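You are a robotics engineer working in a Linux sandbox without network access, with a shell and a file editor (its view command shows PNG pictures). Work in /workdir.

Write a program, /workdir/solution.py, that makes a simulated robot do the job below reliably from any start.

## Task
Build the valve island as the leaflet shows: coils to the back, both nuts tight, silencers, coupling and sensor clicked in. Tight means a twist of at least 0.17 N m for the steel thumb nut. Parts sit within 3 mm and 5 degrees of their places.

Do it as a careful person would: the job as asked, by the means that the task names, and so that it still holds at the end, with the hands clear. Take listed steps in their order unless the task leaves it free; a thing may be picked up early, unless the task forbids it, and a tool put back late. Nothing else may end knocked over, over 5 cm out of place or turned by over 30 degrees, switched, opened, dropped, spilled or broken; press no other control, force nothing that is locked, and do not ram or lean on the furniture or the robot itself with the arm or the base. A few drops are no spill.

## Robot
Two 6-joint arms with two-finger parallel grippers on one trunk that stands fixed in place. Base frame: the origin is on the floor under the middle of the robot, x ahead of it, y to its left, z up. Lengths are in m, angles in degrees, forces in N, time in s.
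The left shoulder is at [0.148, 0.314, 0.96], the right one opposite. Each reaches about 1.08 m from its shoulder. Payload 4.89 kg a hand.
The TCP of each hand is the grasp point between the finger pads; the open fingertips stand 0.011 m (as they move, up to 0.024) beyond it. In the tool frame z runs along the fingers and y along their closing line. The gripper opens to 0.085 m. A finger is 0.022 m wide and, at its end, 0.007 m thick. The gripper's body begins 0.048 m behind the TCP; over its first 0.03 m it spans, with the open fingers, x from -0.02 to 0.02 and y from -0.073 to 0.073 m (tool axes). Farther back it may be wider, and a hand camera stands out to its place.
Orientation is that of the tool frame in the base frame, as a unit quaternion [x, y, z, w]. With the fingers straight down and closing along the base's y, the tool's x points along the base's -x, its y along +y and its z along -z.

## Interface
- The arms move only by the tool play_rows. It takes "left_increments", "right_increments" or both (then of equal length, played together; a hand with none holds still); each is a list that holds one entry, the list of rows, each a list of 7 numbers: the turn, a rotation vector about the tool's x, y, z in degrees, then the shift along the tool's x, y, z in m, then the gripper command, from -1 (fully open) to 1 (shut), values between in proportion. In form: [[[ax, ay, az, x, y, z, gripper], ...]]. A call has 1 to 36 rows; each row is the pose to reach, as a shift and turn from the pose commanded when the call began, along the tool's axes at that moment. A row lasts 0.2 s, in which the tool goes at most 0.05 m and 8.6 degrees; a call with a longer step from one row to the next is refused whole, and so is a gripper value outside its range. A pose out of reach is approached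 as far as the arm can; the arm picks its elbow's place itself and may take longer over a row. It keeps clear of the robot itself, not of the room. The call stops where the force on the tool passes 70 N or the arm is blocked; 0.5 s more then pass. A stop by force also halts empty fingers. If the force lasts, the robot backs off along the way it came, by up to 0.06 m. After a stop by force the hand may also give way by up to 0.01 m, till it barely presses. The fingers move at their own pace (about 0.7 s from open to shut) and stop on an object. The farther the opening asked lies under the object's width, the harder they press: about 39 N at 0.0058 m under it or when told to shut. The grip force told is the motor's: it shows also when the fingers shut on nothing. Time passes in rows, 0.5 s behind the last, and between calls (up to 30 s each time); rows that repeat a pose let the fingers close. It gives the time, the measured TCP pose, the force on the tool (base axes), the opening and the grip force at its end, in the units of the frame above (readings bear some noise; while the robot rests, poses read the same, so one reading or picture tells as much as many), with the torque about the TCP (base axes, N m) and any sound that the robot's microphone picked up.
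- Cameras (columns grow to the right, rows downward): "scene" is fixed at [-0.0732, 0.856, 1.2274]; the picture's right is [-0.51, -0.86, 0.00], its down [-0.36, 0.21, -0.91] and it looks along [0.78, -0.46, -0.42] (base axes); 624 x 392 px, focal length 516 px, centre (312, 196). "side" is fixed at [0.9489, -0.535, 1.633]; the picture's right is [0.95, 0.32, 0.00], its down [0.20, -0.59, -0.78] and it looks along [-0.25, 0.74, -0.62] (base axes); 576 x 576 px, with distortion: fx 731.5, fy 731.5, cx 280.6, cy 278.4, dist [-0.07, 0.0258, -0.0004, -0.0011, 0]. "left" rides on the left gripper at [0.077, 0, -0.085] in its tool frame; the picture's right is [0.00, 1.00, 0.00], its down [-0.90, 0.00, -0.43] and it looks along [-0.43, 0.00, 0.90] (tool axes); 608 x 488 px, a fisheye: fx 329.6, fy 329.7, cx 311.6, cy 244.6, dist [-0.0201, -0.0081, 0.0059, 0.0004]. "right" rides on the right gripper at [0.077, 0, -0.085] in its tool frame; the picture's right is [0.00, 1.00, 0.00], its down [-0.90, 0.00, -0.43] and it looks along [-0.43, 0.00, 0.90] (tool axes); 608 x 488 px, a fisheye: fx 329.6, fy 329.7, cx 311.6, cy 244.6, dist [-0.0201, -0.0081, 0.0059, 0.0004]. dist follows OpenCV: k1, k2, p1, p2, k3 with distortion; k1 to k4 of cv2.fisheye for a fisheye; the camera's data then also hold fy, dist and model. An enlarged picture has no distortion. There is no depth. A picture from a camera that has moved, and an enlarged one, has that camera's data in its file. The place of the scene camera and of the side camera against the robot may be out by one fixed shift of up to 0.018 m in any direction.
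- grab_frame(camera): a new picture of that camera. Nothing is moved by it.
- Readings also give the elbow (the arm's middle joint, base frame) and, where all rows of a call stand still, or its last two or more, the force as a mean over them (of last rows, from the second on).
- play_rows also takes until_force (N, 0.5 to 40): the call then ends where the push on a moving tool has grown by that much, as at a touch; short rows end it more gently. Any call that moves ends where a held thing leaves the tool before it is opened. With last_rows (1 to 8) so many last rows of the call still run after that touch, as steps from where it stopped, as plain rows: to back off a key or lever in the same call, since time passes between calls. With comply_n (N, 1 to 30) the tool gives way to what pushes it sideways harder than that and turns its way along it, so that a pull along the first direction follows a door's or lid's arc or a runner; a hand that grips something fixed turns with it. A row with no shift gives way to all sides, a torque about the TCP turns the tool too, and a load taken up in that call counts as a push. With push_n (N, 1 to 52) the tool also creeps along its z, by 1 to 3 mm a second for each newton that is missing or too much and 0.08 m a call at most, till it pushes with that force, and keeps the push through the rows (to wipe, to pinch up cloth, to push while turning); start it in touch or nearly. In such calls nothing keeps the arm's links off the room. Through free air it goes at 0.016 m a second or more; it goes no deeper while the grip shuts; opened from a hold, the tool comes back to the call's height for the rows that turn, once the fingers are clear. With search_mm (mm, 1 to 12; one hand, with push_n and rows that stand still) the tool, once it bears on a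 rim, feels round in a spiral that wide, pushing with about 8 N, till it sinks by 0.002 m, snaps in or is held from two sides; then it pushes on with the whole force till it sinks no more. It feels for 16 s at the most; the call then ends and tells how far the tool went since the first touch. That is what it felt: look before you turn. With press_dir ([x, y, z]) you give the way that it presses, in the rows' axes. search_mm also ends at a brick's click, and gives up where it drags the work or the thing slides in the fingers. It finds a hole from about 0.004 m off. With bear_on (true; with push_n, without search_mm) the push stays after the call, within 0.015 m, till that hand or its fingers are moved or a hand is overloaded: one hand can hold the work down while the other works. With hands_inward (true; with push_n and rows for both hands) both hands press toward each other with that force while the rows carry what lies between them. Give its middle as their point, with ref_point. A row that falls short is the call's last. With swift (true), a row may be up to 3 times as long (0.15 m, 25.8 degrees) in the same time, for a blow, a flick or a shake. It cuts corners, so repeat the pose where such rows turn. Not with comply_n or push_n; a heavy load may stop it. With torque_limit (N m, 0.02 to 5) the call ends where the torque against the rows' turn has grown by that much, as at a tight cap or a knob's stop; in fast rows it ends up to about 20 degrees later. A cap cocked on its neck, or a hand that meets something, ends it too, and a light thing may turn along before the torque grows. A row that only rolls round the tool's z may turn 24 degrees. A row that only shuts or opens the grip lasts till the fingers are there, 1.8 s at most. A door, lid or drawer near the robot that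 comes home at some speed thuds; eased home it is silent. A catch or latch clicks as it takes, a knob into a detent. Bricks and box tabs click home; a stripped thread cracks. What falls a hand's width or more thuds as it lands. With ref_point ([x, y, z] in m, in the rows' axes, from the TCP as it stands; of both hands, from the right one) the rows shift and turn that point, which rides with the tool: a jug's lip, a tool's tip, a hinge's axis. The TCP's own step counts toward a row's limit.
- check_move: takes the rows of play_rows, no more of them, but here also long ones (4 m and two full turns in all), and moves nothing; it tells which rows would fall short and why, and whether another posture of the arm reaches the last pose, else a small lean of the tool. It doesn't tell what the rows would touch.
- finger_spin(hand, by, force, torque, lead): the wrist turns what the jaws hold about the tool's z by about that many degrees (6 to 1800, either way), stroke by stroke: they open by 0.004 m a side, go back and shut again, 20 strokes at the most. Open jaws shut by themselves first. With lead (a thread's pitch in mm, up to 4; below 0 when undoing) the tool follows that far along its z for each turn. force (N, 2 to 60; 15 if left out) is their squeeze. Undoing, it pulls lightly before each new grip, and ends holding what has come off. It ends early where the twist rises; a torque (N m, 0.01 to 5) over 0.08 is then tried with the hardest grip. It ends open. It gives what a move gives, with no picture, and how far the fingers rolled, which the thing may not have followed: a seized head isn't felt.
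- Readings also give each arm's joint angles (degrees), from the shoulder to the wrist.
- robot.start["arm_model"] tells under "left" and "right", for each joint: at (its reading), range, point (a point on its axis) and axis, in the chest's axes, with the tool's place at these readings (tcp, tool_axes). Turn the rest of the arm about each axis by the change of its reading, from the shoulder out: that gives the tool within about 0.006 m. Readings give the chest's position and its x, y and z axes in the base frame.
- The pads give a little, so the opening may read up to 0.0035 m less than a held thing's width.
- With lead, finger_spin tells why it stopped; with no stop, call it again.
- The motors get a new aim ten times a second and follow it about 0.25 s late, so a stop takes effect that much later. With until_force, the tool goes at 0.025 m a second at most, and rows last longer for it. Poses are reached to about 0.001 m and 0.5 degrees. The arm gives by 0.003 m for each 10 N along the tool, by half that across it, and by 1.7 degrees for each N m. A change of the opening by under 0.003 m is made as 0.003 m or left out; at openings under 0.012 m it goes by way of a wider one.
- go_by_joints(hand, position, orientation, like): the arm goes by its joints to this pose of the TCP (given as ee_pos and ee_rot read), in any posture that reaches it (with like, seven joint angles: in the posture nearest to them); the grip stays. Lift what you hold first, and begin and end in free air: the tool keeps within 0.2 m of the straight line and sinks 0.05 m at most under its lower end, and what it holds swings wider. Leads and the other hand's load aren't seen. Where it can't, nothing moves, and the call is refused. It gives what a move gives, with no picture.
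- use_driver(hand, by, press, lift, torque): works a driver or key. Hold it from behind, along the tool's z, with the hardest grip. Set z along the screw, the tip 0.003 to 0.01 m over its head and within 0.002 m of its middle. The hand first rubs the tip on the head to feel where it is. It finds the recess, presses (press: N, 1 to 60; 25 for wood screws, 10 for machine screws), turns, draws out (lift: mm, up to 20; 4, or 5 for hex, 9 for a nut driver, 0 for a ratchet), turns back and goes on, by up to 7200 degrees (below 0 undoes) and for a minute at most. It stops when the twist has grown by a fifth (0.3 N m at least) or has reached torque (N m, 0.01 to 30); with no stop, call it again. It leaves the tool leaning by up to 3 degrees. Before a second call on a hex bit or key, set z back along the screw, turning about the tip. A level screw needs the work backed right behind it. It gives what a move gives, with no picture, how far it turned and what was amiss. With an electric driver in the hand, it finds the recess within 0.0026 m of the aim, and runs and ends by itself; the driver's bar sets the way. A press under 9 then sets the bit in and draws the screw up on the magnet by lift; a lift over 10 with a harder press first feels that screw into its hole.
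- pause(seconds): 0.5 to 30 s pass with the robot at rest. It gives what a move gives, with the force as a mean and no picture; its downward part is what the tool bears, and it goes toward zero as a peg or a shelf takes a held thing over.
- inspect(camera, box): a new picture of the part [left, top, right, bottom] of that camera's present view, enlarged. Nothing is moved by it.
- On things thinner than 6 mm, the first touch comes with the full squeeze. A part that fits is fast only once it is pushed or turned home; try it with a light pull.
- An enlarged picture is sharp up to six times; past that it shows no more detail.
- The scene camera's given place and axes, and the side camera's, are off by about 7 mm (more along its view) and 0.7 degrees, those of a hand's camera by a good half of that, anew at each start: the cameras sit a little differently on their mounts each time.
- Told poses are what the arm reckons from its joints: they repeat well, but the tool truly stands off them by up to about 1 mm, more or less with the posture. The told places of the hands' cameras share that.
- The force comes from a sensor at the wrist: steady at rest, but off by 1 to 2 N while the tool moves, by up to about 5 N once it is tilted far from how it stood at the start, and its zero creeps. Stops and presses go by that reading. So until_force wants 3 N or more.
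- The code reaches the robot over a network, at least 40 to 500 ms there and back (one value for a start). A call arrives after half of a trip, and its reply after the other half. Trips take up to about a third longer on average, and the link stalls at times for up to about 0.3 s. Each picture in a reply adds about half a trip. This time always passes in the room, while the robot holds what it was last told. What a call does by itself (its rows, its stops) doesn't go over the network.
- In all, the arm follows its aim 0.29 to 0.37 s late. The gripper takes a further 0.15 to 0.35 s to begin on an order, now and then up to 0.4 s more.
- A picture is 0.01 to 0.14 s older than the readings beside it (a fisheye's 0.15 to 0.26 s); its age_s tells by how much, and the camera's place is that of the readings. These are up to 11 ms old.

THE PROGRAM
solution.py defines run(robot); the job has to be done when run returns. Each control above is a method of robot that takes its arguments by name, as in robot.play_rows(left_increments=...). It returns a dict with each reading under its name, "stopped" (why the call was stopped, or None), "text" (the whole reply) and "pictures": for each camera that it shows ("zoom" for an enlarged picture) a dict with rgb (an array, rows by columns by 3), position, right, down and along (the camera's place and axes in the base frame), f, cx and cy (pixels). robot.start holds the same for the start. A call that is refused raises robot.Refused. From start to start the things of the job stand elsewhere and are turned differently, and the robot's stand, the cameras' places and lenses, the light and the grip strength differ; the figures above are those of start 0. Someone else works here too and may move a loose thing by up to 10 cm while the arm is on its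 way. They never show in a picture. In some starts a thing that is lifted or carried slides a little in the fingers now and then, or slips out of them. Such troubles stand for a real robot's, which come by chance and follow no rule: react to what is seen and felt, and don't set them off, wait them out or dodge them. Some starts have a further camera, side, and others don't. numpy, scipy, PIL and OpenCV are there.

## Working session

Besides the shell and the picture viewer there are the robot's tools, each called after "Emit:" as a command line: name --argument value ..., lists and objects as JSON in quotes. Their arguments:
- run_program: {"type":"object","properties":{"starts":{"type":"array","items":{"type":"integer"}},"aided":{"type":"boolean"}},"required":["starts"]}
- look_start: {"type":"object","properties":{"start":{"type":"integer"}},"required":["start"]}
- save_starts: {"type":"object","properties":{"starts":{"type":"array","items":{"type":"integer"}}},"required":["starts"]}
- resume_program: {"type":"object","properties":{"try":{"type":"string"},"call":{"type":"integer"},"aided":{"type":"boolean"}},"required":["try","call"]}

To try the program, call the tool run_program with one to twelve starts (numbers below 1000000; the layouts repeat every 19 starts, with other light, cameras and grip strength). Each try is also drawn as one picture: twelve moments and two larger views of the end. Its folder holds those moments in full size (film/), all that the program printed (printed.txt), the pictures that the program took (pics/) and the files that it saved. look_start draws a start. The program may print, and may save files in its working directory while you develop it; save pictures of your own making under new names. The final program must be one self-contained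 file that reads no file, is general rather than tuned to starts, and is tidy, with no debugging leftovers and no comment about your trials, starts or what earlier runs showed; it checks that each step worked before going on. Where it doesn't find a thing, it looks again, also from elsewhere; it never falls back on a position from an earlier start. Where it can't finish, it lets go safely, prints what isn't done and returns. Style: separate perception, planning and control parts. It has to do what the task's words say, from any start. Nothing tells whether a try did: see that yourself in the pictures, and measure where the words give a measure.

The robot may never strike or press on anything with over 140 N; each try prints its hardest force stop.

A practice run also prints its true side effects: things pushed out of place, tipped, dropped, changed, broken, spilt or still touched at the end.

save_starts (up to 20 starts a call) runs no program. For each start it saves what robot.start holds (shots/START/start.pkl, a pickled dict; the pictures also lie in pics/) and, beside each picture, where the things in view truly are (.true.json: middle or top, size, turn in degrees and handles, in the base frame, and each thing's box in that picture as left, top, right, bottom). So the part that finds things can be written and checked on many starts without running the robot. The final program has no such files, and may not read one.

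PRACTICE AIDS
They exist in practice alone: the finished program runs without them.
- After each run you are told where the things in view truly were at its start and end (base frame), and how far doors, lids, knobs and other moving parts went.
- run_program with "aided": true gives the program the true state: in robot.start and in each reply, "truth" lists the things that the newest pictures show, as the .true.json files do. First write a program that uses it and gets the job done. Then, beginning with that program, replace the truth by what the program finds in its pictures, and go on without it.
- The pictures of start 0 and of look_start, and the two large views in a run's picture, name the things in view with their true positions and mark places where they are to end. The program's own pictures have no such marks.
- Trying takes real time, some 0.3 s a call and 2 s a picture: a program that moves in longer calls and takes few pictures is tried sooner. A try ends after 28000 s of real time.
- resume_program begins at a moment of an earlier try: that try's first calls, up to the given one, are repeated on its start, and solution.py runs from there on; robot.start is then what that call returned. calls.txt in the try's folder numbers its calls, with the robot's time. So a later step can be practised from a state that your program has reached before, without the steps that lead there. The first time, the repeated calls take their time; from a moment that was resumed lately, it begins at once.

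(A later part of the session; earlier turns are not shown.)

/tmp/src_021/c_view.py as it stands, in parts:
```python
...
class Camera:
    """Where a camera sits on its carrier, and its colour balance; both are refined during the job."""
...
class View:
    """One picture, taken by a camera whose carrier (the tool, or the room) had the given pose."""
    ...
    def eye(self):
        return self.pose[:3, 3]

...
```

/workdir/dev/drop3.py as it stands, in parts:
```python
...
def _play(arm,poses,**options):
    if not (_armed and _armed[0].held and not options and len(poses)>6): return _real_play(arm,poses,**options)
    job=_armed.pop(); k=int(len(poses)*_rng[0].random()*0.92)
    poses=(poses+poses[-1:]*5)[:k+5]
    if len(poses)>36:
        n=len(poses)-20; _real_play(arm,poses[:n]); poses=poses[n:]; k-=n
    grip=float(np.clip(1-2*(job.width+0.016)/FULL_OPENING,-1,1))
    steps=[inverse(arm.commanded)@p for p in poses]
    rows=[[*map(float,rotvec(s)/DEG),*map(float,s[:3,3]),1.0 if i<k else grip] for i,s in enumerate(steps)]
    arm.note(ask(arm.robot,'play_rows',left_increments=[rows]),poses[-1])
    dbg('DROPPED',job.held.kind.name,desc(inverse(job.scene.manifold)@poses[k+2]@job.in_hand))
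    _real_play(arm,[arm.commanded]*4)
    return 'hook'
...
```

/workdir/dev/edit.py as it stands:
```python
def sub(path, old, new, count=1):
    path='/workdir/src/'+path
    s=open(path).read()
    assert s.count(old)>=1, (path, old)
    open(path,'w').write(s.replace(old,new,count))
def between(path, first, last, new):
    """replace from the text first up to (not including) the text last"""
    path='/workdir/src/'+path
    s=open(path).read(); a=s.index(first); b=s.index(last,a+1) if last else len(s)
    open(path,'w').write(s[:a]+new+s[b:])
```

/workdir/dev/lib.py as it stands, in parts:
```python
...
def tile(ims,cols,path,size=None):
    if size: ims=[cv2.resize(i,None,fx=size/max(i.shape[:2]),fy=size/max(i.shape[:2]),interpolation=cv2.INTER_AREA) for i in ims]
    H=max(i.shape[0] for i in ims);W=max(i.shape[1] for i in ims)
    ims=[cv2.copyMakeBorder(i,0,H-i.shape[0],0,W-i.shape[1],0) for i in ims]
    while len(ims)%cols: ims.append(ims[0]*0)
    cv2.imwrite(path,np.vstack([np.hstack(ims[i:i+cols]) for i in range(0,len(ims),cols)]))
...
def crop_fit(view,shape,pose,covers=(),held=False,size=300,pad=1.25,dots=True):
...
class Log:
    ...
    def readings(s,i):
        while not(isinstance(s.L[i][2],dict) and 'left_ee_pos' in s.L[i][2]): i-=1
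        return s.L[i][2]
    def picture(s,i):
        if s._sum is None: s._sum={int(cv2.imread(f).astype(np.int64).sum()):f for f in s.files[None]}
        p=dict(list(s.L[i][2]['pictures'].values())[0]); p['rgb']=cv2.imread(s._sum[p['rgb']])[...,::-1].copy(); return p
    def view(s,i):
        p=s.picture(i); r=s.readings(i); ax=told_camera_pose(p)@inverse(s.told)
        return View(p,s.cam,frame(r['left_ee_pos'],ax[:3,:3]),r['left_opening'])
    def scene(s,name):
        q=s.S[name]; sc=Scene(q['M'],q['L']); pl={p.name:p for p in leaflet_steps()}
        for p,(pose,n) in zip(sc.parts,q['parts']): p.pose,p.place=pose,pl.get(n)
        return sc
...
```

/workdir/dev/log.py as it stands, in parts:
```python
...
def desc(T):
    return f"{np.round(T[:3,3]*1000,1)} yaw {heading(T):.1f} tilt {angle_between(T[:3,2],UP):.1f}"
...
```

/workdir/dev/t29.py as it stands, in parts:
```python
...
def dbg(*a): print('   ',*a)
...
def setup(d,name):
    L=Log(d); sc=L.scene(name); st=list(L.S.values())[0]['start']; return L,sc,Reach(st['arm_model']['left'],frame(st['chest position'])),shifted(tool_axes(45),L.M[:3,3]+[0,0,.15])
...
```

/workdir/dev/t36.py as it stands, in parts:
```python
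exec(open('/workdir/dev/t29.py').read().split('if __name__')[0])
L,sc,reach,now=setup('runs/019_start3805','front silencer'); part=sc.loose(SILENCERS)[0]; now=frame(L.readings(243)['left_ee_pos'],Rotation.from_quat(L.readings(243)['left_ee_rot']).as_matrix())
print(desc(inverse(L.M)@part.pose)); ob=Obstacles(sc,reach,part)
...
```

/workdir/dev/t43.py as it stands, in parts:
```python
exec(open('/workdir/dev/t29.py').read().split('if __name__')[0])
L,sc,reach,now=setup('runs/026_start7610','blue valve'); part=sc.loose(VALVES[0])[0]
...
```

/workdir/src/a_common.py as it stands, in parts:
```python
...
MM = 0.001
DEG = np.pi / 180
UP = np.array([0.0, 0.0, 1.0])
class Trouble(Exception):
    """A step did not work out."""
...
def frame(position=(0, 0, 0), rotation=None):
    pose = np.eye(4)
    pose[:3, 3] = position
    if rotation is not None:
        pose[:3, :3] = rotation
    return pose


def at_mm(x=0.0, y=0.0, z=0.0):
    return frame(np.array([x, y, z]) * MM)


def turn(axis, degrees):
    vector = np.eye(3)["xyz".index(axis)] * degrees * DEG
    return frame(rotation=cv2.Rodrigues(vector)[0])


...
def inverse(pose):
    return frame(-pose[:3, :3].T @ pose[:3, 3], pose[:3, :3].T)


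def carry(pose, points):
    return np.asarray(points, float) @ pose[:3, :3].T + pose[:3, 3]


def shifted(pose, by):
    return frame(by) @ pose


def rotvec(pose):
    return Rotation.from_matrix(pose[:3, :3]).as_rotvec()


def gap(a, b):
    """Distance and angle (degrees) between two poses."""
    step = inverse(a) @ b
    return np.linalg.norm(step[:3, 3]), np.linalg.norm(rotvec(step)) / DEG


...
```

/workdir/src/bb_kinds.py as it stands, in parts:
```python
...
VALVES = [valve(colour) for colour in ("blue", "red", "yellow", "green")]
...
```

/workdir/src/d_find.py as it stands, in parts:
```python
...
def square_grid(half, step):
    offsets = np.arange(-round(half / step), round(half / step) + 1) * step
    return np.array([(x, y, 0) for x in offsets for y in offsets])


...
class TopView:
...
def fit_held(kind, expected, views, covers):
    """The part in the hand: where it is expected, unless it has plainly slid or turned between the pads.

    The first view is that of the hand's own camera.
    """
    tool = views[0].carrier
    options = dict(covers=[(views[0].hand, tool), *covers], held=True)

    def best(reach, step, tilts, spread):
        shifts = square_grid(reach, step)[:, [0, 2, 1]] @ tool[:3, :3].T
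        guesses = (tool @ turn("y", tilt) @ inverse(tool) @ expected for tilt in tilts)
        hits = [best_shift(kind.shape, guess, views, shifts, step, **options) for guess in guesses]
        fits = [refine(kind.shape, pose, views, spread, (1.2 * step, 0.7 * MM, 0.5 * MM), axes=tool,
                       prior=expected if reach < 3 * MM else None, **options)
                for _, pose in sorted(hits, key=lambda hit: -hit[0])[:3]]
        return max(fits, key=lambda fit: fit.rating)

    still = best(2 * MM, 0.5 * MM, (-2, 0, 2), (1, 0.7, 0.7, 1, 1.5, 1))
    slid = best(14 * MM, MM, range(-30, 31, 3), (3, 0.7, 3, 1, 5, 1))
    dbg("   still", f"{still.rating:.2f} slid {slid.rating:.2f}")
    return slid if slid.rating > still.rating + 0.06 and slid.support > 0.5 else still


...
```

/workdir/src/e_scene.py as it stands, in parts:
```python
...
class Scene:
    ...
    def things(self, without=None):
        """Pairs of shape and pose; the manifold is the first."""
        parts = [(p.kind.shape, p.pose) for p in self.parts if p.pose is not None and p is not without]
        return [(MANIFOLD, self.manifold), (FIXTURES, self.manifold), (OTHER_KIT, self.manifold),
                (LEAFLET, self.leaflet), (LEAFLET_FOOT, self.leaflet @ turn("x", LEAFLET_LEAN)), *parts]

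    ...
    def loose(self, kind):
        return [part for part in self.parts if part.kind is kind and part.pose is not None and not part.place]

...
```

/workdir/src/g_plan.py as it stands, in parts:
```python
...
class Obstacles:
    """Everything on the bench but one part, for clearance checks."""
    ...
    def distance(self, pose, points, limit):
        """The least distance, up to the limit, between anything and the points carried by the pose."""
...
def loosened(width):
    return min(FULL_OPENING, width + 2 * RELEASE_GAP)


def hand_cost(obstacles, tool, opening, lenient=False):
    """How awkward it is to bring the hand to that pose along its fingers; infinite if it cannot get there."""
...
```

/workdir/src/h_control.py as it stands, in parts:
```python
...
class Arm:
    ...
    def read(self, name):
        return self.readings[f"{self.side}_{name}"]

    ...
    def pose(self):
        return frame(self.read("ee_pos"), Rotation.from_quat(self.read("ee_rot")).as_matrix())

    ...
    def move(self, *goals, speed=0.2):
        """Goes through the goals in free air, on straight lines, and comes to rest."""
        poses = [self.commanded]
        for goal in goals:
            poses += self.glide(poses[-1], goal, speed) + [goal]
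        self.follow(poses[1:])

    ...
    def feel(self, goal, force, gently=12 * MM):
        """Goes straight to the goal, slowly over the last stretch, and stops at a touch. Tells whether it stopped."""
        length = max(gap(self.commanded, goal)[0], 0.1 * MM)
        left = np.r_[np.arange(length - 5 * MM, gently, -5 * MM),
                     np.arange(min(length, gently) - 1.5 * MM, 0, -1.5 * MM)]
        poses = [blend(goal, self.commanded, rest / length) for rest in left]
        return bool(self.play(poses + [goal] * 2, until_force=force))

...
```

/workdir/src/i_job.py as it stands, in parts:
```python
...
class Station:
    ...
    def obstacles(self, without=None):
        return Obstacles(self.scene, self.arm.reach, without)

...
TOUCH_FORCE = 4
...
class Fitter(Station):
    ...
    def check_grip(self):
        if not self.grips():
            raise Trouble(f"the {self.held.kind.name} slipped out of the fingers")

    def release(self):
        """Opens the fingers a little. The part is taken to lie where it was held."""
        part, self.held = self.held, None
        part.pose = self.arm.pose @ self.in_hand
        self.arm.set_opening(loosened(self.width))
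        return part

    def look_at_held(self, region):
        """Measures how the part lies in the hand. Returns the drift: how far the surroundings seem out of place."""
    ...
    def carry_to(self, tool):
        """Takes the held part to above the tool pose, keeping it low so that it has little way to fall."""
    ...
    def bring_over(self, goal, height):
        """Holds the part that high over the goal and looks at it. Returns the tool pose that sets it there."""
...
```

View /tmp/a.png

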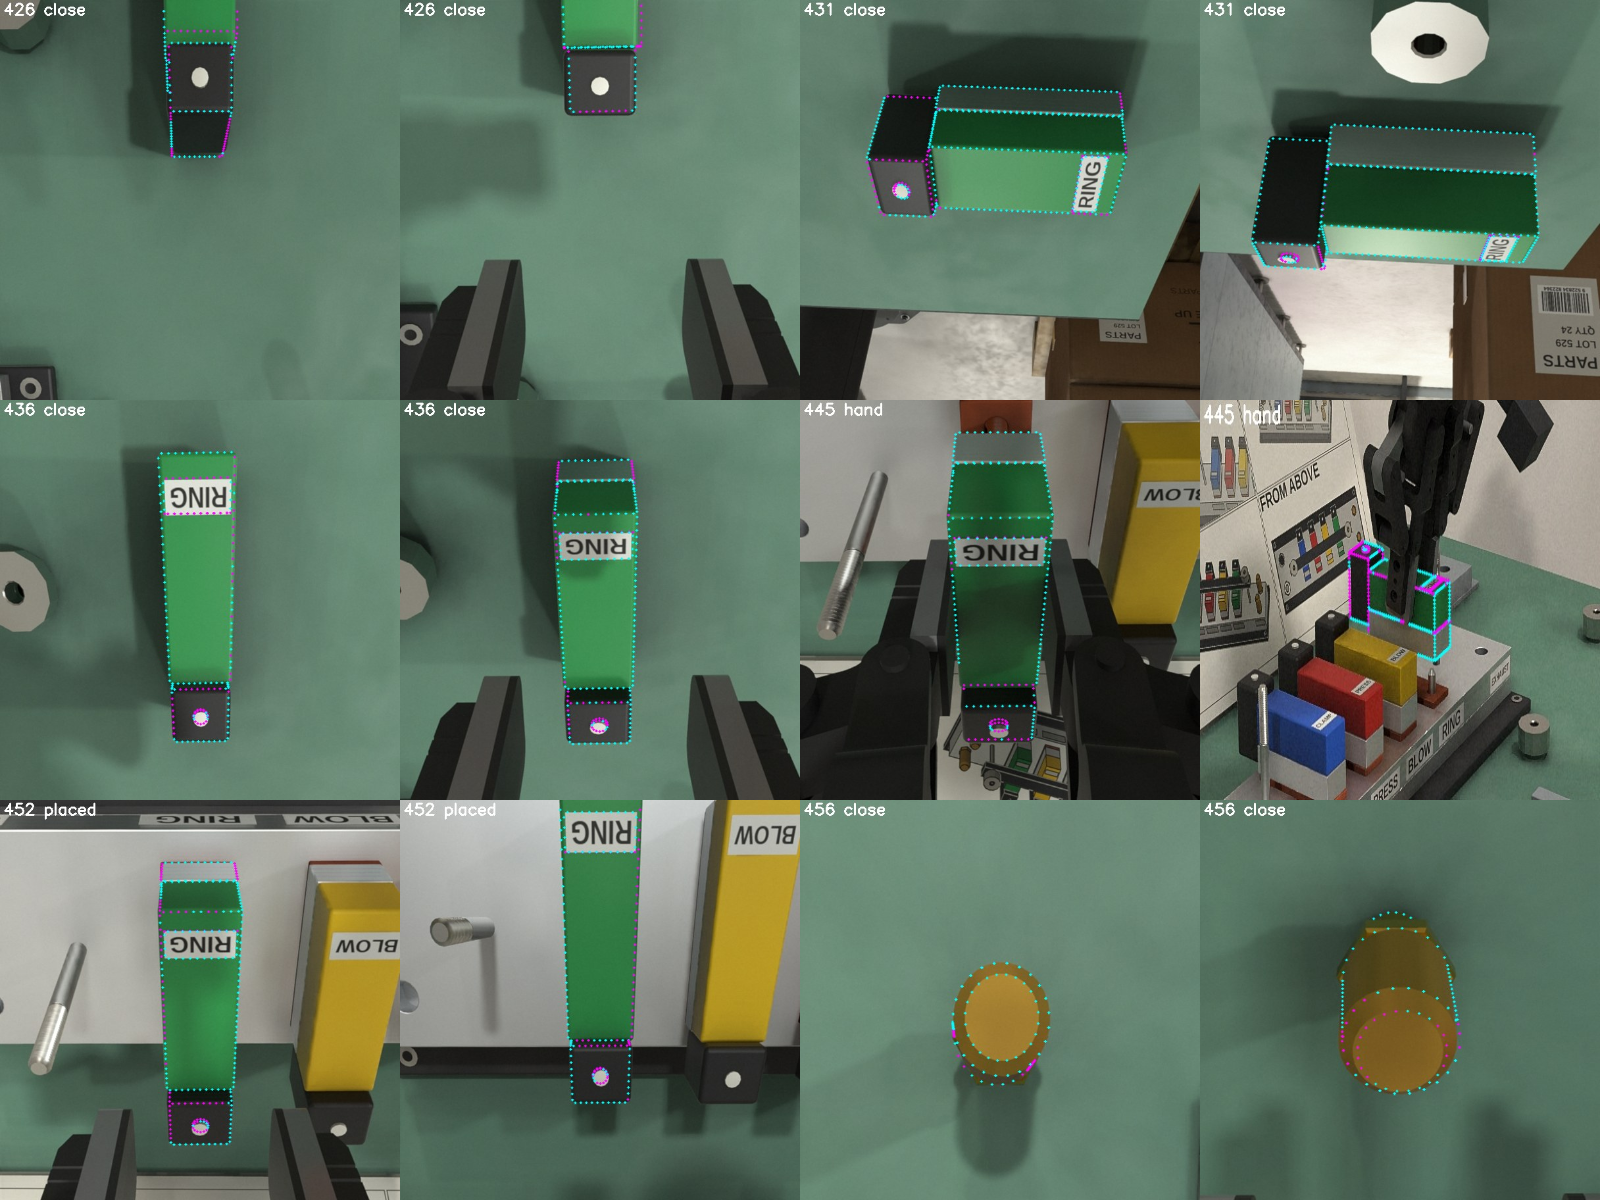

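```bash
cd /workdir && python3 - <<'EOF'
import cv2,numpy as np
d='runs/026_start7616/'
import glob
fs=sorted(glob.glob(d+'k*.jpg'))
ims=[cv2.resize(cv2.imread(f),(400,400)) for f in fs[75:79]+fs[81:85]]
cv2.imwrite('/tmp/a.png',np.vstack([np.hstack(ims[i:i+4]) for i in (0,4)]))
EOF
```

```text
(no output)
```

View /tmp/a.png

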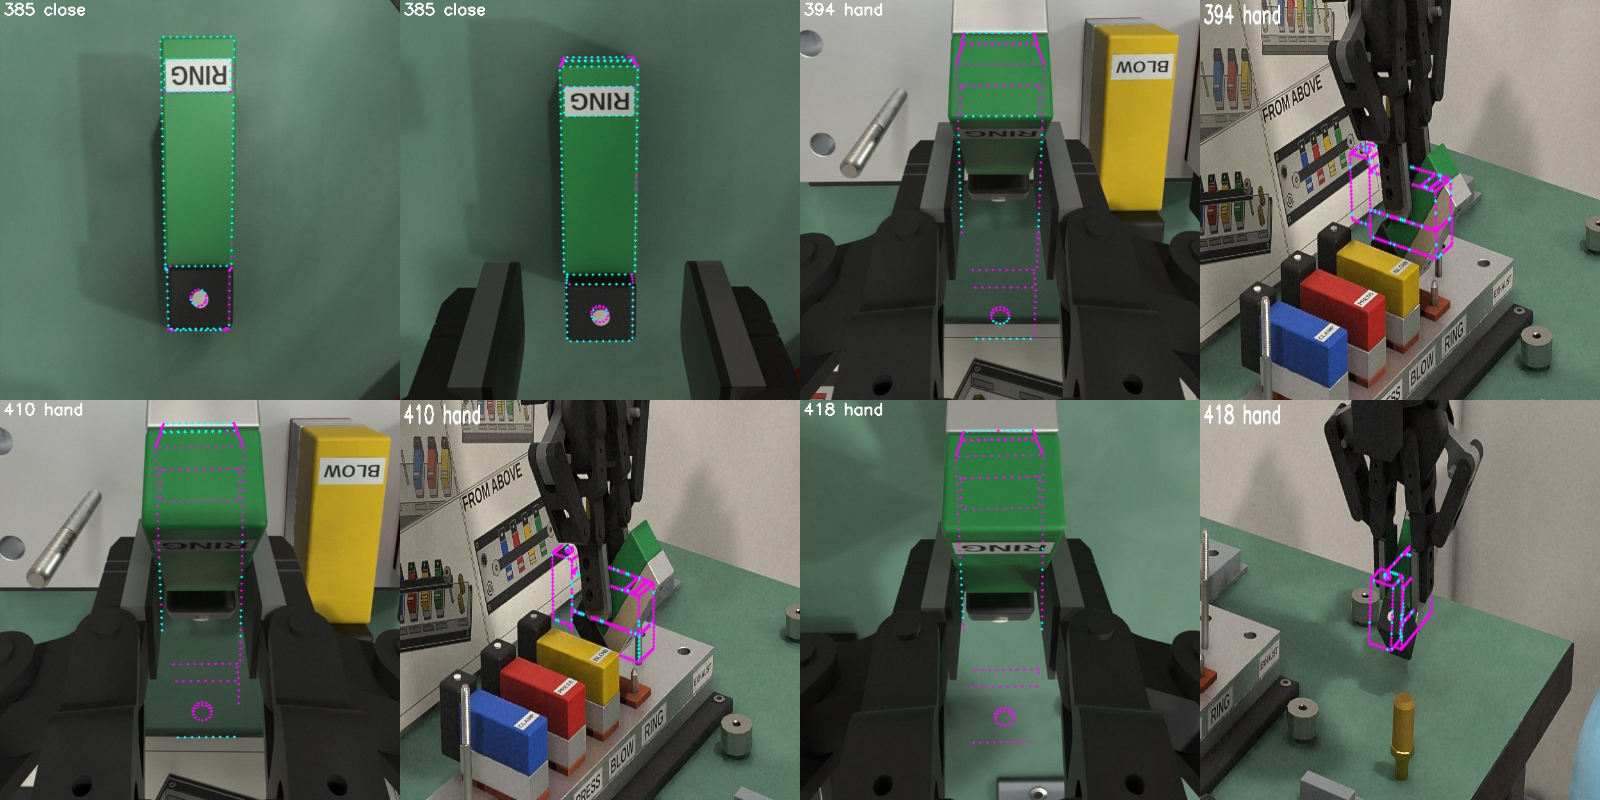

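```bash
cd /workdir && cat dev/t29.py | head -40; cat dev/lib.py | head -70; cat src/bb_kinds.py
```

```text
exec(open('/workdir/dev/lib.py').read())
def dbg(*a): print('   ',*a)
steps=leaflet_steps()
def setup(d,name):
    L=Log(d); sc=L.scene(name); st=list(L.S.values())[0]['start']; return L,sc,Reach(st['arm_model']['left'],frame(st['chest position'])),shifted(tool_axes(45),L.M[:3,3]+[0,0,.15])
def show(plan):
    if not plan: print('no plan'); return
    a,b=plan.tool,plan.goal@plan.grasp.tool; print(f"cost {plan.cost:.1f} lean {angle_between(a[:3,2],-UP):.0f}/{angle_between(b[:3,2],-UP):.0f}",plan.final,carry(plan.grasp.tool,[0,0,fingertip(plan.grasp.width)])*1000,'goal',desc(inverse(L.M)@plan.goal))
if __name__=='__main__':
  L,sc,reach,now=setup('runs/016_start1017','left nut'); part=sc.loose(NUTS)[0]
  part.pose=frame(part.pose[:3,3]*[1,1,0]+UP*(L.M[2,3]+BENCH*MM))@NUTS.rests[1]
  for _ in range(3):
    t=time.time(); p=plan_part(part,steps[-1],Obstacles(sc,reach,part),now); show(p); print(time.time()-t)
    if not p or p.final: break
    part.pose=p.goal; part.set_aside=True
  for d,name,kind,i in (('runs/016_start1014','gasket 4',GASKETS,3),('runs/016_start1024','sensor',SENSORS,10)):
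    L,sc,reach,now=setup(d,name); part=sc.loose(kind)[0]; t=time.time(); print(d,desc(inverse(L.M)@part.pose))
    show(plan_part(part,steps[i],Obstacles(sc,reach,part),now))
    n=part_in_the_way(part,sc,reach,now); print(n and n.kind.name,time.time()-t)
    try:
        push,by=plan_freeing(part,sc,reach,now); print(push,by@L.M[:3,:3],time.time()-t); part.pose=shifted(part.pose,by); show(plan_part(part,steps[i],Obstacles(sc,reach,part),now))
    except Trouble as e: print(e)
import glob,pickle,sys,time,json
for _f in sorted(glob.glob('/workdir/src/*.py')): exec(compile(open(_f).read(),_f,'exec'))
np.set_printoptions(precision=2,suppress=True,linewidth=200)
def draw(view,items,im=None,k=1):
    im=cv2.resize(view.rgb[...,::-1],None,fx=k,fy=k,interpolation=cv2.INTER_CUBIC) if im is None else im
    im=im.copy()
    for it in items:
        shape,pose=it[:2]; col=it[2] if len(it)>2 else (255,0,255)
        _,uv,n,_=outline(view,shape,pose)
        for u in uv:
            if np.abs(u).max()<5000: cv2.circle(im,tuple(np.round(((u+.5)*k-.5)*8).astype(int)),7,col,-1,cv2.LINE_AA,3)
    return im
def tile(ims,cols,path,size=None):
    if size: ims=[cv2.resize(i,None,fx=size/max(i.shape[:2]),fy=size/max(i.shape[:2]),interpolation=cv2.INTER_AREA) for i in ims]
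    H=max(i.shape[0] for i in ims);W=max(i.shape[1] for i in ims)
    ims=[cv2.copyMakeBorder(i,0,H-i.shape[0],0,W-i.shape[1],0) for i in ims]
    while len(ims)%cols: ims.append(ims[0]*0)
    cv2.imwrite(path,np.vstack([np.hstack(ims[i:i+cols]) for i in range(0,len(ims),cols)]))
def desc(T):
    return f"{T[:3,3]*1000} yaw {np.degrees(np.arctan2(T[1,0],T[0,0])):.2f} tilt {angle_between(T[:3,2],UP):.2f}"
def truth_of(start):
    out=[]
    for f in sorted(glob.glob(f'/workdir/shots/{start%19}/**/*.true.json',recursive=True)):
        t=json.load(open(f)); t=t if isinstance(t,list) else t.get('things',t)
        for x in t:
            if not any(y['name']==x['name'] and np.allclose(y['centre'],x['centre'],atol=2e-3) for y in out): out.append(x)
    return out
def survey_of(d):
    s=pickle.load(open(d+'/survey.pkl','rb')); cam=Camera(s['mount'])
    return s['M'],cam,[View(p,cam,c,o) for p,c,o in s['views']],truth_of(int(d.split('start')[-1]))
TRUTH_NAME={'gasket':'valve gasket','hold-down bar':'hold down bar','thumb nut':'steel thumb nut','silencer':'exhaust silencer','sensor':'pressure sensor','coupling':'supply coupling'}
def truth_err(kind,pose,T):
    c=carry(pose,kind.shape.centre); ts=[t for t in T if t['name']==TRUTH_NAME.get(kind.name,kind.name)]
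    if not ts: return None,np.full(3,np.nan)
    t=min(ts,key=lambda t:np.linalg.norm(c-t['centre'])); return t,(c-t['centre'])*1000
def crop_fit(view,shape,pose,covers=(),held=False,size=300,pad=1.25,dots=True):
    uv=view.project(carry(pose,shape.corners)); c=(uv.max(0)+uv.min(0))/2; h=np.ptp(uv,axis=0).max()/2*pad+4; k=size/2/h
    A=np.array([[k,0,size/2-k*c[0]],[0,k,size/2-k*c[1]]])
    im=cv2.warpAffine(np.ascontiguousarray(view.rgb[...,::-1]),A,(size,size),flags=cv2.INTER_CUBIC)
    if dots:
        m=match_edges(view,shape,pose,0.5*MM,covers,held); sc=view.scale(carry(pose,shape.centre))
        ok=(np.abs(m.misses(pose))<max(1,.45*MM*sc))&(m.weights>0.15)
        for u,o in zip(view.project(carry(pose,m.points)),ok):
            cv2.circle(im,tuple(np.round((A@np.r_[u,1])*8).astype(int)),8,(255,255,0) if o else (255,0,255),-1,cv2.LINE_AA,3)
    return im
def truth_pose(kind,t):
    R=turn('z',t['yaw']); return shifted(R,np.array(t['centre'])-carry(R,kind.shape.centre))
class Log:
    def __init__(s,d):
        s.d=d; s.L=pickle.load(open(d+'/log.pkl','rb')); s.S=pickle.load(open(d+'/snap.pkl','rb')); s0=list(s.S.values())[0]
        s.cam=Camera(s0['mount']); s.cam.gains=s0['gains']; s.told=s0['told']; s.M=s0['M']; s.leaf=s0['L']
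        s.files={}
        for f in glob.glob(d+'/pics/*.png'):
            s.files.setdefault(None,[]).append(f)
        s._sum=None
    def readings(s,i):
        while not(isinstance(s.L[i][2],dict) and 'left_ee_pos' in s.L[i][2]): i-=1
        return s.L[i][2]
    def picture(s,i):
        if s._sum is None: s._sum={int(cv2.imread(f).astype(np.int64).sum()):f for f in s.files[None]}
        p=dict(list(s.L[i][2]['pictures'].values())[0]); p['rgb']=cv2.imread(s._sum[p['rgb']])[...,::-1].copy(); return p
    def view(s,i):
        p=s.picture(i); r=s.readings(i); ax=told_camera_pose(p)@inverse(s.told)
        return View(p,s.cam,frame(r['left_ee_pos'],ax[:3,:3]),r['left_opening'])
    def scene(s,name):
        q=s.S[name]; sc=Scene(q['M'],q['L']); pl={p.name:p for p in leaflet_steps()}
        for p,(pose,n) in zip(sc.parts,q['parts']): p.pose,p.place=pose,pl.get(n)
        return sc
    def calls(s,name,what='inspect'):
        names=list(s.S); k=names.index(name); end=s.S[names[k+1]]['call'] if k+1<len(names) else len(s.L)-1
@dataclass(eq=False)
class Pinch:
    """A way to hold a part: the closing line, the width along it, and points midway between the faces held."""
    across: np.ndarray
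    width: float
    face: np.ndarray
    cost: float = 0.0


def pinch(across, width, xs, ys, zs, cost=0.0):
    axes = [np.arange(low, high + 0.01, 1.0) for low, high in (xs, ys, zs)]
    return Pinch(unit(across), width * MM, np.stack(np.meshgrid(*axes), -1).reshape(-1, 3) * MM, cost)


def round_pinches(shape, width, z0, z1):
    """The ways to hold a round part: across its head or, in a tight spot, end to end."""
    length = np.ptp(shape.corners[:, 2]) / MM
    return [*(pinch(turn("z", angle)[:3, 0], width, (0, 0), (0, 0), (z0, z1)) for angle in range(0, 180, 15)),
            pinch(UP, length, (-5, 5), (-5, 5), (length / 2, length / 2), 3)]


@dataclass(eq=False)
class Kind:
    """What the parts of one kind share."""
    name: str
    count: int
    shape: Shape
    colour: str                 # the colour that it is spotted by
    pinches: list
    depth: float                # how far (MM) the fingers should reach over it
    falls: list                 # turns from upright to the other ways it can lie
    twins: list                 # turns about its middle that leave it the same
    lean: float = 32.0          # how far the hand may lean while it sets the part in
    offset: float = 0.0         # how far (MM) from its middle, towards the camera, it is best held
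    detailed: Shape = None      # with the edges that tell how a round part is turned
    lookalikes: tuple = ()      # moves after which it looks nearly the same
    slants: tuple = ()          # turns from upright in which it is let go so that it falls flat

    @cached_property
    def rests(self):
        """Poses in which it lies on the plane z = 0, upright first."""
        return [self.resting(tilt) for tilt in [np.eye(4), *self.falls]]

    @cached_property
    def releases(self):
        """Poses in which it can be let go on the plane z = 0, the more upright ones first."""
        return sorted([*self.rests, *map(self.resting, self.slants)], key=lambda rest: -round(rest[2, 2], 1))

    def resting(self, tilt):
        pose = tilt @ frame(-self.shape.centre)
        return shifted(pose, -UP * carry(pose, self.shape.corners)[:, 2].min())

    @cached_property
    def symmetries(self):
        return [frame(self.shape.centre) @ twin @ frame(-self.shape.centre) for twin in [np.eye(4), *self.twins]]

    def patch(self, rest):
        """The middle and the size of the patch of its colour that it shows from above."""
        corners = carry(rest, np.vstack([s.corners for s in self.shape.solids if self.colour in (s.top, s.side)]))
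        low, high = corners.min(0), corners.max(0)
        return low + (high - low) * [0.5, 0.5, 0.8], (high - low)[:2]

    def doubts(self, rest):
        """Turns about the patch's middle that the patch alone leaves open."""
        size = self.patch(rest)[1]
        if self.shape is GASKET:
            return [np.eye(4), *(turn("y", a) for a in (-42, -22, 22, 42)), *(turn("x", a) for a in (-24, -12, 12, 24))]
        if self.shape is BAR:
            return [turn("y", tilt) @ turn("x", roll) for tilt in (0, -5, 5) for roll in (0, -20, 20)]
        if self.shape.is_round and abs(rest[2, 2]) > 0.9:
            return [np.eye(4)]
        if size.max() > 1.7 * size.min():
            return [turn("z", half + yaw) for half in (0, 180) for yaw in (-26, -13, 0, 13, 26)]
        return [turn("z", yaw) for yaw in range(0, 360, 20)]

    def righted(self, pose):
        """Of the poses that look the same, the most upright."""
        return max((pose @ symmetry for symmetry in self.symmetries), key=lambda twin: round(twin[2, 2], 3))


def valve(colour):
    pinches = [pinch((1, 0, 0), 21.4, (0, 0), (-30, 30), (1, 33)),
               pinch((0, 1, 0), 80.4, (-9, 9), (9.3, 9.3), (6, 33), 6),
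               pinch((0, 0, 1), 33.8, (-10, 10), (-30, 18), (16.9, 16.9), 2)]
    falls = [turn("y", 90), turn("y", -90), turn("x", 90), turn("x", -90), turn("x", 185)]
    return Kind(f"{colour} valve", 1, valve_shape(colour), colour, pinches, 18, falls, [])


def fitting(name, count, spec, colour, width, head):
    shape, twins = fitting_shape(*spec, False), [turn("z", angle) for angle in range(60, 360, 60)]
    return Kind(name, count, shape, colour, round_pinches(shape, width, *head), 17,
                [turn("x", 90), turn("x", 180)], twins, lean=50, detailed=fitting_shape(*spec, True))


FLAT_TWINS = [turn("z", 180), turn("x", 180), turn("y", 180)]
VALVES = [valve(colour) for colour in ("blue", "red", "yellow", "green")]
GASKETS = Kind("gasket", 4, GASKET, "orange",
               [pinch((1, 0, 0), 22, (0, 0), (-30, 30), (0, 4)), pinch((0, 1, 0), 62, (-10, 10), (0, 0), (0, 4), 1),
                pinch((0, 0, 1), 4, (-11, 11), (-30, 30), (2, 2))],
               4, [], FLAT_TWINS, slants=(turn("y", 50), turn("y", -50)))
BARS = Kind("hold-down bar", 1, BAR, "black",
            [pinch((0, 1, 0), 18, (-60, 60), (0, 0), (0, 10)), pinch((0, 0, 1), 10, (-60, 60), (-9, 9), (5, 5))],
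            10, [turn("x", 90)], FLAT_TWINS, lean=25, offset=18, slants=(turn("x", 50), turn("x", -50)))
NUTS = Kind("thumb nut", 2, NUT, "pale", round_pinches(NUT, 24.4, 4, 16), 12,
            [turn("x", 90) @ turn("z", 15), turn("x", 180)], [turn("z", angle) for angle in (90, 180, 270)],
            lean=1, lookalikes=(at_mm(z=20) @ turn("x", 180),))
SILENCERS = fitting("silencer", 2, SILENCER, "brass", 16, (17, 39))
SENSORS = fitting("sensor", 1, SENSOR, "black", 21, (18, 41))
COUPLINGS = fitting("coupling", 1, COUPLING, "pale", 19, (20, 38))

# The order in which they are looked for: the plain ones come last, when much of the picture is accounted for.
KINDS = [*VALVES, GASKETS, BARS, SILENCERS, SENSORS, COUPLINGS, NUTS]
```

```bash
cd /workdir && cat runs/0[12]*/dbg.txt | grep "^in hand" | awk '{print int($3*10)/10}' | sort | uniq -c; grep -H "^in hand 0\.[0-4]" runs/0[12]*/dbg.txt | cut -c1-170 | tail -40
```

```text
     19 0
      1 0.1
      2 0.3
      5 0.4
     10 0.5
     65 0.6
    318 0.7
    691 0.8
    121 0.9
runs/010_start3/dbg.txt:in hand 0.00 s0.00 c0.00 [-0. -0.  0.] [-0. -0. -0.] ERR [ 0.51  0.05 -1.54] tyaw -45.0 ttilt 0
runs/010_start3/dbg.txt:in hand 0.00 s0.00 c0.00 [ 0. -0. -0.] [-0.  0.  0.] ERR [ 0.93 -0.46 -0.71] tyaw -45.0 ttilt 1
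runs/010_start3/dbg.txt:in hand 0.00 s0.00 c0.00 [0. 0. 0.] [ 0. -0.  0.] ERR [ 1.26 -0.08 -1.17] tyaw -45.0 ttilt 0
runs/010_start3/dbg.txt:in hand 0.00 s0.00 c0.00 [0. 0. 0.] [-0.  0. -0.] ERR [-0.6   0.47 -1.38] tyaw -45.0 ttilt 1
runs/010_start3/dbg.txt:in hand 0.00 s0.00 c0.00 [-0.  0. -0.] [-0. -0. -0.] ERR [-279.81  -10.5    60.74] tyaw 107.0 ttilt 0
runs/010_start3/dbg.txt:in hand 0.00 s0.00 c0.00 [0. 0. 0.] [-0. -0. -0.] ERR [ 0.28  1.26 -0.11] tyaw -45.0 ttilt 0
runs/010_start3/dbg.txt:in hand 0.00 s0.00 c0.00 [ 0. -0.  0.] [-0.  0. -0.] ERR [ 1.56 -0.99 -0.41] tyaw -45.0 ttilt 0
runs/010_start3/dbg.txt:in hand 0.00 s0.00 c0.00 [-0.  0.  0.] [ 0. -0.  0.] ERR [ 0.63  0.08 -1.33] tyaw -45.0 ttilt 0
runs/010_start3/dbg.txt:in hand 0.00 s0.00 c0.00 [-0.  0.  0.] [-0. -0. -0.] ERR [ 0.85  1.57 -1.48] tyaw 99.0 ttilt 0
runs/010_start3/dbg.txt:in hand 0.00 s0.00 c0.00 [0. 0. 0.] [0. 0. 0.] ERR [ 1.15  0.23 -0.49] tyaw 79.0 ttilt 0
runs/010_start3/dbg.txt:in hand 0.00 s0.00 c0.00 [-0. -0.  0.] [-0.  0.  0.] ERR [ 0.22  0.86 -0.8 ] tyaw 48.0 ttilt 0
runs/010_start3/dbg.txt:in hand 0.00 s0.00 c0.00 [-0. -0.  0.] [ 0. -0.  0.] ERR [-0.96  0.77 -0.64] tyaw -133.0 ttilt 0
runs/010_start3/dbg.txt:in hand 0.00 s0.00 c0.00 [-0.  0.  0.] [-0.  0. -0.] ERR [ 1.67  0.16 -0.85] tyaw -45.0 ttilt 0
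runs/010_start3/dbg.txt:in hand 0.00 s0.00 c0.00 [0. 0. 0.] [ 0. -0.  0.] ERR [-0.26  0.74 -1.36] tyaw -105.0 ttilt 0
runs/010_start3/dbg.txt:in hand 0.00 s0.00 c0.00 [ 0. -0.  0.] [-0.  0. -0.] ERR [ 0.9   0.61 -1.12] tyaw 165.0 ttilt 1
runs/016_start1019/dbg.txt:in hand 0.49 s0.86 c0.39 [0.52 0.07 4.24] [-0.   -5.32  0.21] ERR [-1.03  0.07 -0.83] tyaw 129.0 ttilt 89 base s0.00 seen 0.00
runs/016_start1019/dbg.txt:in hand 0.36 s0.81 c0.28 [-0.15 -0.01  0.16] [-0.    0.02 -0.02] ERR [-0.51  0.24  0.02] tyaw 169.0 ttilt 94 base s0.00 seen 0.00
runs/018_start1997/dbg.txt:in hand 0.36 s0.36 c0.76 [ -9.35   0.27 -15.35] [ 0.01  6.28 -0.02] ERR [-0.19 -4.37 17.78] tyaw 134.0 ttilt 0 base s0.89 seen 0.19
runs/019_start3809/dbg.txt:in hand 0.45 s0.72 c0.44 [-0.16  0.11  0.24] [ 0.27 -0.42 -0.03]  base s0.00 seen 0.00
runs/020_start3800/dbg.txt:in hand 0.42 s0.72 c0.40 [ 0.08  0.05 -0.2 ] [ 0.16  0.12 -0.  ]  base s0.97 seen 0.25
runs/022_start7607/dbg.txt:in hand 0.12 s0.71 c0.06 [1.87 0.17 0.83] [-0.07 -0.89 -0.27]  base s0.00 seen 0.00
runs/026_start7615/dbg.txt:in hand 0.48 s0.48 c0.85 [ 0.17 -0.43  0.24] [-0.03  0.09  0.04]  base s0.00 seen 0.00
runs/026_start7615/dbg.txt:in hand 0.40 s0.68 c0.41 [ 0.31 -0.28  0.07] [0.16 0.31 0.19]  base s0.44 seen 0.07
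runs/026_start7616/dbg.txt:in hand 0.08 s0.21 c0.26 [0.91 0.11 0.45] [-0.12  2.35  0.36]  base s1.00 seen 0.10
runs/026_start7616/dbg.txt:in hand 0.08 s0.21 c0.22 [ 1.9  -0.15  0.81] [ 0.08 -0.24 -0.01]  base s1.00 seen 0.06
runs/026_start7616/dbg.txt:in hand 0.07 s0.19 c0.22 [ 2.   -0.18  0.87] [-0.1  -0.16 -0.2 ]  base s1.00 seen 0.06
runs/026_start7616/dbg.txt:in hand 0.07 s0.12 c0.39 [1.06 0.26 0.02] [ 0.06 -0.27 -0.69]  base s0.00 seen 0.00
```

```bash
cd /workdir && cat > dev/t44.py <<'EOF'
exec(open('/workdir/dev/t29.py').read().split('if __name__')[0])
L,sc,reach,now=setup('runs/026_start7616','green valve'); part=sc.loose(VALVES[3])[0]
def pose_at(i):
    r=L.readings(i); return frame(r['left_ee_pos'],Rotation.from_quat(r['left_ee_rot']).as_matrix())
g=pose_at(388); vp=at_mm(375.1,621.4,719.1)@turn('z',-.4); ih=inverse(g)@vp; print(desc(ih))
ob=Obstacles(sc,reach,part)
for i in (389,390,391,392):
    st=pose_at(i-1); rows=L.L[i][1]['left_increments'][0]
    ps=[st@frame(r[3:6],cv2.Rodrigues(np.array(r[:3])*DEG)[0]) for r in rows]
    print(i,[round(ob.distance(p@ih,VALVES[3].shape.skin,.05)*1000) for p in ps],L.L[i][2]['left_force'],L.L[i][2]['left_ft_torque'],L.L[i][2]['left_opening'])
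    print(L.L[i][2]['text'][:200].replace('\n',' '))
for p in ps: pass
for p in sc.parts: print(p.kind.name, p.pose is not None and desc(inverse(L.M)@p.pose))
st=pose_at(390); rows=L.L[391][1]['left_increments'][0]
for r in rows[::3]:
    p=st@frame(r[3:6],cv2.Rodrigues(np.array(r[:3])*DEG)[0]); print(desc(inverse(L.M)@p@ih))
EOF
python3 dev/t44.py; cat runs/026_start7616/printed.txt
```

```text
[-2.64 -0.4  42.03] yaw -89.77 tilt 169.45
389 [50, 50, 50, 50, 50] [-0.6, -0.8, -2.9] [0.07, -0.08, -0.07] 0.0221
time_s: 1086.6 left_ee_pos: [0.3749, 0.6264, 0.7802] left_ee_rot: [-0.703, 0.705, -0.065, -0.064] left_force: [-0.6, -0.8, -2.9] left_ft_torque: [0.07, -0.08, -0.07] left_opening: 0.0221 left_grip_for
390 [50, 50, 50, 50, 50] [0.2, -0.5, -2.5] [0.04, 0.03, -0.1] 0.0221
time_s: 1088.3 left_ee_pos: [0.3749, 0.6262, 0.8107] left_ee_rot: [-0.703, 0.705, -0.065, -0.065] left_force: [0.2, -0.5, -2.5] left_mean force: [0.12, -0.43, -2.28] left_ft_torque: [0.04, 0.03, -0.1]
391 [50, 50, 50, 50, 50, 50, 50, 50, 50, 48, 39, 37, 35, 29, 19, 15, 15, 15, 20, 19, 19, 15, 13, 13, 18, 16, 19, 16, 16, 16, 16, 16, 16] [-3.6, -3.7, 11.3] [-0.18, 0.19, -0.07] 0.0221
time_s: 1096.9 left_ee_pos: [0.7352, 0.462, 0.8316] left_ee_rot: [-0.38, 0.921, -0.034, -0.083] left_force: [-3.6, -3.7, 11.3] left_mean force: [-3.5, -3.46, 11.79] left_ft_torque: [-0.18, 0.19, -0.07
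392 [16, 11, 11, 11] [-4.7, -4.2, 27.2] [-0.15, 0.19, -0.05] 0.0221
time_s: 1098.4 left_ee_pos: [0.7356, 0.4627, 0.828] left_ee_rot: [-0.376, 0.923, -0.034, -0.077] left_force: [-4.7, -4.2, 27.2] left_mean force: [-4.3, -4.5, 25.78] left_ft_torque: [-0.15, 0.19, -0.05
blue valve [-67.5   0.    4. ] yaw 0.00 tilt 0.00
red valve [-22.5   0.    4. ] yaw 0.00 tilt 0.00
yellow valve [22.5  0.   4. ] yaw 0.00 tilt 0.00
green valve [-298.67 -139.66  -35.1 ] yaw 45.24 tilt 0.15
gasket [-22.5   0.    0. ] yaw 180.00 tilt 0.00
gasket [22.5  0.   0. ] yaw 0.00 tilt 0.00
gasket [67.5  0.   0. ] yaw 180.00 tilt 0.00
gasket [-67.5   0.    0. ] yaw 0.00 tilt 0.00
hold-down bar [-333.75   76.19  -35.6 ] yaw -115.19 tilt 0.69
silencer [ 122.49 -170.43  -34.28] yaw -2.40 tilt 0.04
silencer [324.07 193.61 -34.89] yaw -0.74 tilt 0.02
sensor [-73.37 -71.61 -34.82] yaw -0.56 tilt 0.15
coupling [-287.8   165.09  -34.24] yaw -2.33 tilt 0.06
thumb nut [121.   -84.   -34.47] yaw -2.70 tilt 0.09
thumb nut [290.86 -54.72 -35.19] yaw -5.70 tilt 0.03
[-298.29 -139.7    15.33] yaw 44.90 tilt 0.00
[-266.87 -135.25   15.99] yaw 40.35 tilt 0.40
[-219.75 -128.61   16.12] yaw 33.96 tilt 0.86
[-172.64 -122.     16.3 ] yaw 28.10 tilt 1.18
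[-125.54 -115.43   16.42] yaw 22.79 tilt 1.35
[ -78.47 -108.87   23.48] yaw 17.98 tilt 1.41
[ -31.42 -102.35   23.52] yaw 13.64 tilt 1.36
[ 15.63 -95.85  16.51] yaw 9.72 tilt 1.22
[ 62.65 -89.33  23.36] yaw 6.16 tilt 1.00
[ 67.78 -46.61  30.16] yaw 2.93 tilt 0.72
[67.16  1.06 29.92] yaw -0.01 tilt 0.40
gasket 1: hook
gasket 3: the gasket is not where it was seen
gasket 4: the gasket 4 does not go in
making room: hook
making room: hook
blue valve: hook
green valve: the green valve does not go in
sensor: the sensor is not where it was seen
sensor: hook
coupling: the coupling is not where it was seen
coupling: the fingers did not close on the coupling as planned
coupling: hook
coupling: the fingers did not close on the coupling as planned
left nut: hook
```

```bash
cd /workdir && python3 - <<'EOF'
exec(open('dev/edit.py').read())
sub('d_find.py','''    dbg("   still", f"{still.rating:.2f} slid {slid.rating:.2f}")
''','''    if max(still.support, slid.support) < 0.55:
        swung = best(14 * MM, MM, [*range(-100, -30, 4), *range(34, 101, 4)], (3, 0.7, 3, 1, 5, 1))
        slid = max(slid, swung, key=lambda fit: fit.rating)
    dbg("   still", f"{still.rating:.2f} slid {slid.rating:.2f}")
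''')
EOF
cat > dev/t45.py <<'EOF'
exec(open('/workdir/dev/t29.py').read().split('if __name__')[0])
L,sc,reach,now=setup('runs/026_start7616','green valve'); part=sc.loose(VALVES[3])[0]
def pose_at(i):
    r=L.readings(i); return frame(r['left_ee_pos'],Rotation.from_quat(r['left_ee_rot']).as_matrix())
g=pose_at(388); vp=at_mm(375.1,621.4,719.1)@turn('z',-.4); ih=inverse(g)@vp
part.pose=None
q=L.S['green valve']; rc=Camera(q['room'][0]); rc.gains=q['room'][1]; ims=[]
for i in (393,401,409,417):
  for both in (0,1):
    vs=[L.view(i)]+([View(L.picture(i+1),rc,np.eye(4))] if both else []); tool=vs[0].carrier; t=time.time()
    f=fit_held(VALVES[3],tool@ih,vs,sc.things()); print(i,both,f"{f.rating:.2f} s{f.support:.2f}",rotvec(inverse(tool)@f.pose@inverse(ih))/DEG,time.time()-t)
    ims.append(crop_fit(vs[-1],VALVES[3].shape,f.pose,[(vs[0].hand,tool),*sc.things()],True))
tile(ims,4,'/tmp/a.png')
EOF
python3 dev/t45.py
```

```text
       still 0.07 slid 0.54
393 0 0.54 s0.84 [-0.02 53.24  0.16] 2.999131917953491
       still 0.08 slid 0.83
393 1 0.83 s0.83 [ 0.18 50.67  0.86] 7.558468580245972
       still 0.08 slid 0.78
401 0 0.78 s0.83 [-0.04 67.86  0.33] 2.9295568466186523
       still 0.07 slid 0.83
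401 1 0.83 s0.84 [ 0.66 49.14  0.76] 5.646196603775024
       still 0.08 slid 0.83
409 0 0.83 s0.83 [-0.08 70.42  0.27] 3.03334641456604
       still 0.07 slid 0.83
409 1 0.83 s0.83 [ 0.22 49.02  0.83] 7.246576547622681
       still 0.09 slid 0.82
417 0 0.82 s0.82 [-0.15 67.78  0.26] 2.3064959049224854
       still 0.10 slid 0.76
417 1 0.76 s0.78 [ 0.09 49.5  -0.57] 6.292854309082031
```

```bash
cd /workdir && python3 - <<'EOF'
exec(open('dev/edit.py').read())
between('i_job.py','    def bring_over(self, goal, height):','        self.check_grip()\n        part = self.release()','''    def bring_over(self, goal, height, play=0):
        """Holds the part that high over the goal and looks at it. Returns the tool pose that sets it there.

        If there is no room to make up for how the part has slid, it may stay askew by the play (degrees).
        """
        region = carry(goal, self.held.kind.shape.centre) + square_grid(0.04, 0.04) @ self.scene.manifold[:3, :3].T
        tool = goal @ inverse(self.in_hand)
        self.carry_to(shifted(tool, UP * height))
        for _ in range(3):
            self.arm.move(shifted(tool, UP * height), speed=0.1)
            self.check_grip()
            earlier, tool = tool, self.look_at_held(region) @ goal @ inverse(self.in_hand)
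            distance, angle = gap(earlier, tool)
            if angle > 30 or hand_cost(self.obstacles(), tool, loosened(self.width), lenient=True) == np.inf:
                if angle >= play:
                    raise Trouble(f"the {self.held.kind.name} has slid too far in the fingers")
                return shifted(earlier, UP * (goal - earlier @ self.in_hand)[2] @ np.r_[self.held.kind.shape.centre, 1])
            if distance < 4 * MM and angle < 4:
                break
        return tool

    def set_down(self, goal):
        """Sets the held part down on the bench."""
        tool = self.bring_over(goal, 0.03, play=6)
        self.arm.feel(shifted(tool, -UP * 2 * MM), TOUCH_FORCE, gently=14 * MM)
        self.check_grip()
        part = self.release()''')
EOF
sed -n '/def bring_over/,/def insert/p' src/i_job.py; cat dev/edit.py; cat src/a_common.py | sed -n 1,90p
```

```text
    def bring_over(self, goal, height, play=0):
        """Holds the part that high over the goal and looks at it. Returns the tool pose that sets it there.

        If there is no room to make up for how the part has slid, it may stay askew by the play (degrees).
        """
        region = carry(goal, self.held.kind.shape.centre) + square_grid(0.04, 0.04) @ self.scene.manifold[:3, :3].T
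        tool = goal @ inverse(self.in_hand)
        self.carry_to(shifted(tool, UP * height))
        for _ in range(3):
            self.arm.move(shifted(tool, UP * height), speed=0.1)
            self.check_grip()
            earlier, tool = tool, self.look_at_held(region) @ goal @ inverse(self.in_hand)
            distance, angle = gap(earlier, tool)
            if angle > 30 or hand_cost(self.obstacles(), tool, loosened(self.width), lenient=True) == np.inf:
                if angle >= play:
                    raise Trouble(f"the {self.held.kind.name} has slid too far in the fingers")
                return shifted(earlier, UP * (goal - earlier @ self.in_hand)[2] @ np.r_[self.held.kind.shape.centre, 1])
            if distance < 4 * MM and angle < 4:
                break
        return tool

    def set_down(self, goal):
        """Sets the held part down on the bench."""
        tool = self.bring_over(goal, 0.03, play=6)
        self.arm.feel(shifted(tool, -UP * 2 * MM), TOUCH_FORCE, gently=14 * MM)
        self.check_grip()
        part = self.release()        self.check_grip()
        part = self.release()
        part.set_aside = True
        self.back_out(part)

    def insert(self, place, goal):
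def sub(path, old, new, count=1):
    path='/workdir/src/'+path
    s=open(path).read()
    assert s.count(old)>=1, (path, old)
    open(path,'w').write(s.replace(old,new,count))
def between(path, first, last, new):
    """replace from the text first up to (not including) the text last"""
    path='/workdir/src/'+path
    s=open(path).read(); a=s.index(first); b=s.index(last,a+1) if last else len(s)
    open(path,'w').write(s[:a]+new+s[b:])
"""Builds the valve island of the leaflet with the left arm.

The file has five parts: shapes (what the kit and the hand look like), perception (fits the shapes
to pictures), planning (reach, clearance, grasps), control (moves the arm) and the job itself.
Poses are 4 x 4 matrices in the base frame; lengths are in metres unless marked as MM.
"""
from copy import copy
from dataclasses import dataclass, replace
from functools import cached_property, lru_cache
from itertools import islice

import cv2
import numpy as np
from scipy import ndimage
from scipy.optimize import least_squares
from scipy.spatial.transform import Rotation

MM = 0.001
DEG = np.pi / 180
UP = np.array([0.0, 0.0, 1.0])


class Trouble(Exception):
    """A step did not work out."""


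# What a step can end in: trouble on the bench, or pictures and readings that the sums can make nothing of.
FAILURES = (Trouble, ArithmeticError, LookupError, TypeError, ValueError, cv2.error)


def unit(v):
    v = np.asarray(v, float)
    return v / np.maximum(np.linalg.norm(v, axis=-1, keepdims=True), 1e-12)


def frame(position=(0, 0, 0), rotation=None):
    pose = np.eye(4)
    pose[:3, 3] = position
    if rotation is not None:
        pose[:3, :3] = rotation
    return pose


def at_mm(x=0.0, y=0.0, z=0.0):
    return frame(np.array([x, y, z]) * MM)


def turn(axis, degrees):
    vector = np.eye(3)["xyz".index(axis)] * degrees * DEG
    return frame(rotation=cv2.Rodrigues(vector)[0])


def twist(six):
    return frame(six[:3], cv2.Rodrigues(np.asarray(six[3:6], float))[0])


def inverse(pose):
    return frame(-pose[:3, :3].T @ pose[:3, 3], pose[:3, :3].T)


def carry(pose, points):
    return np.asarray(points, float) @ pose[:3, :3].T + pose[:3, 3]


def shifted(pose, by):
    return frame(by) @ pose


def rotvec(pose):
    return Rotation.from_matrix(pose[:3, :3]).as_rotvec()


def gap(a, b):
    """Distance and angle (degrees) between two poses."""
    step = inverse(a) @ b
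    return np.linalg.norm(step[:3, 3]), np.linalg.norm(rotvec(step)) / DEG


def blend(a, b, share):
    step = inverse(a) @ b
    return a @ twist(np.r_[step[:3, 3], rotvec(step)] * share)


def angle_between(a, b):
    return np.arccos(np.clip(unit(a) @ unit(b), -1, 1)) / DEG


def heading(pose, axis=0):
    """The compass direction (degrees) of one of the pose's axes."""
    return np.arctan2(pose[1, axis], pose[0, axis]) / DEG
```

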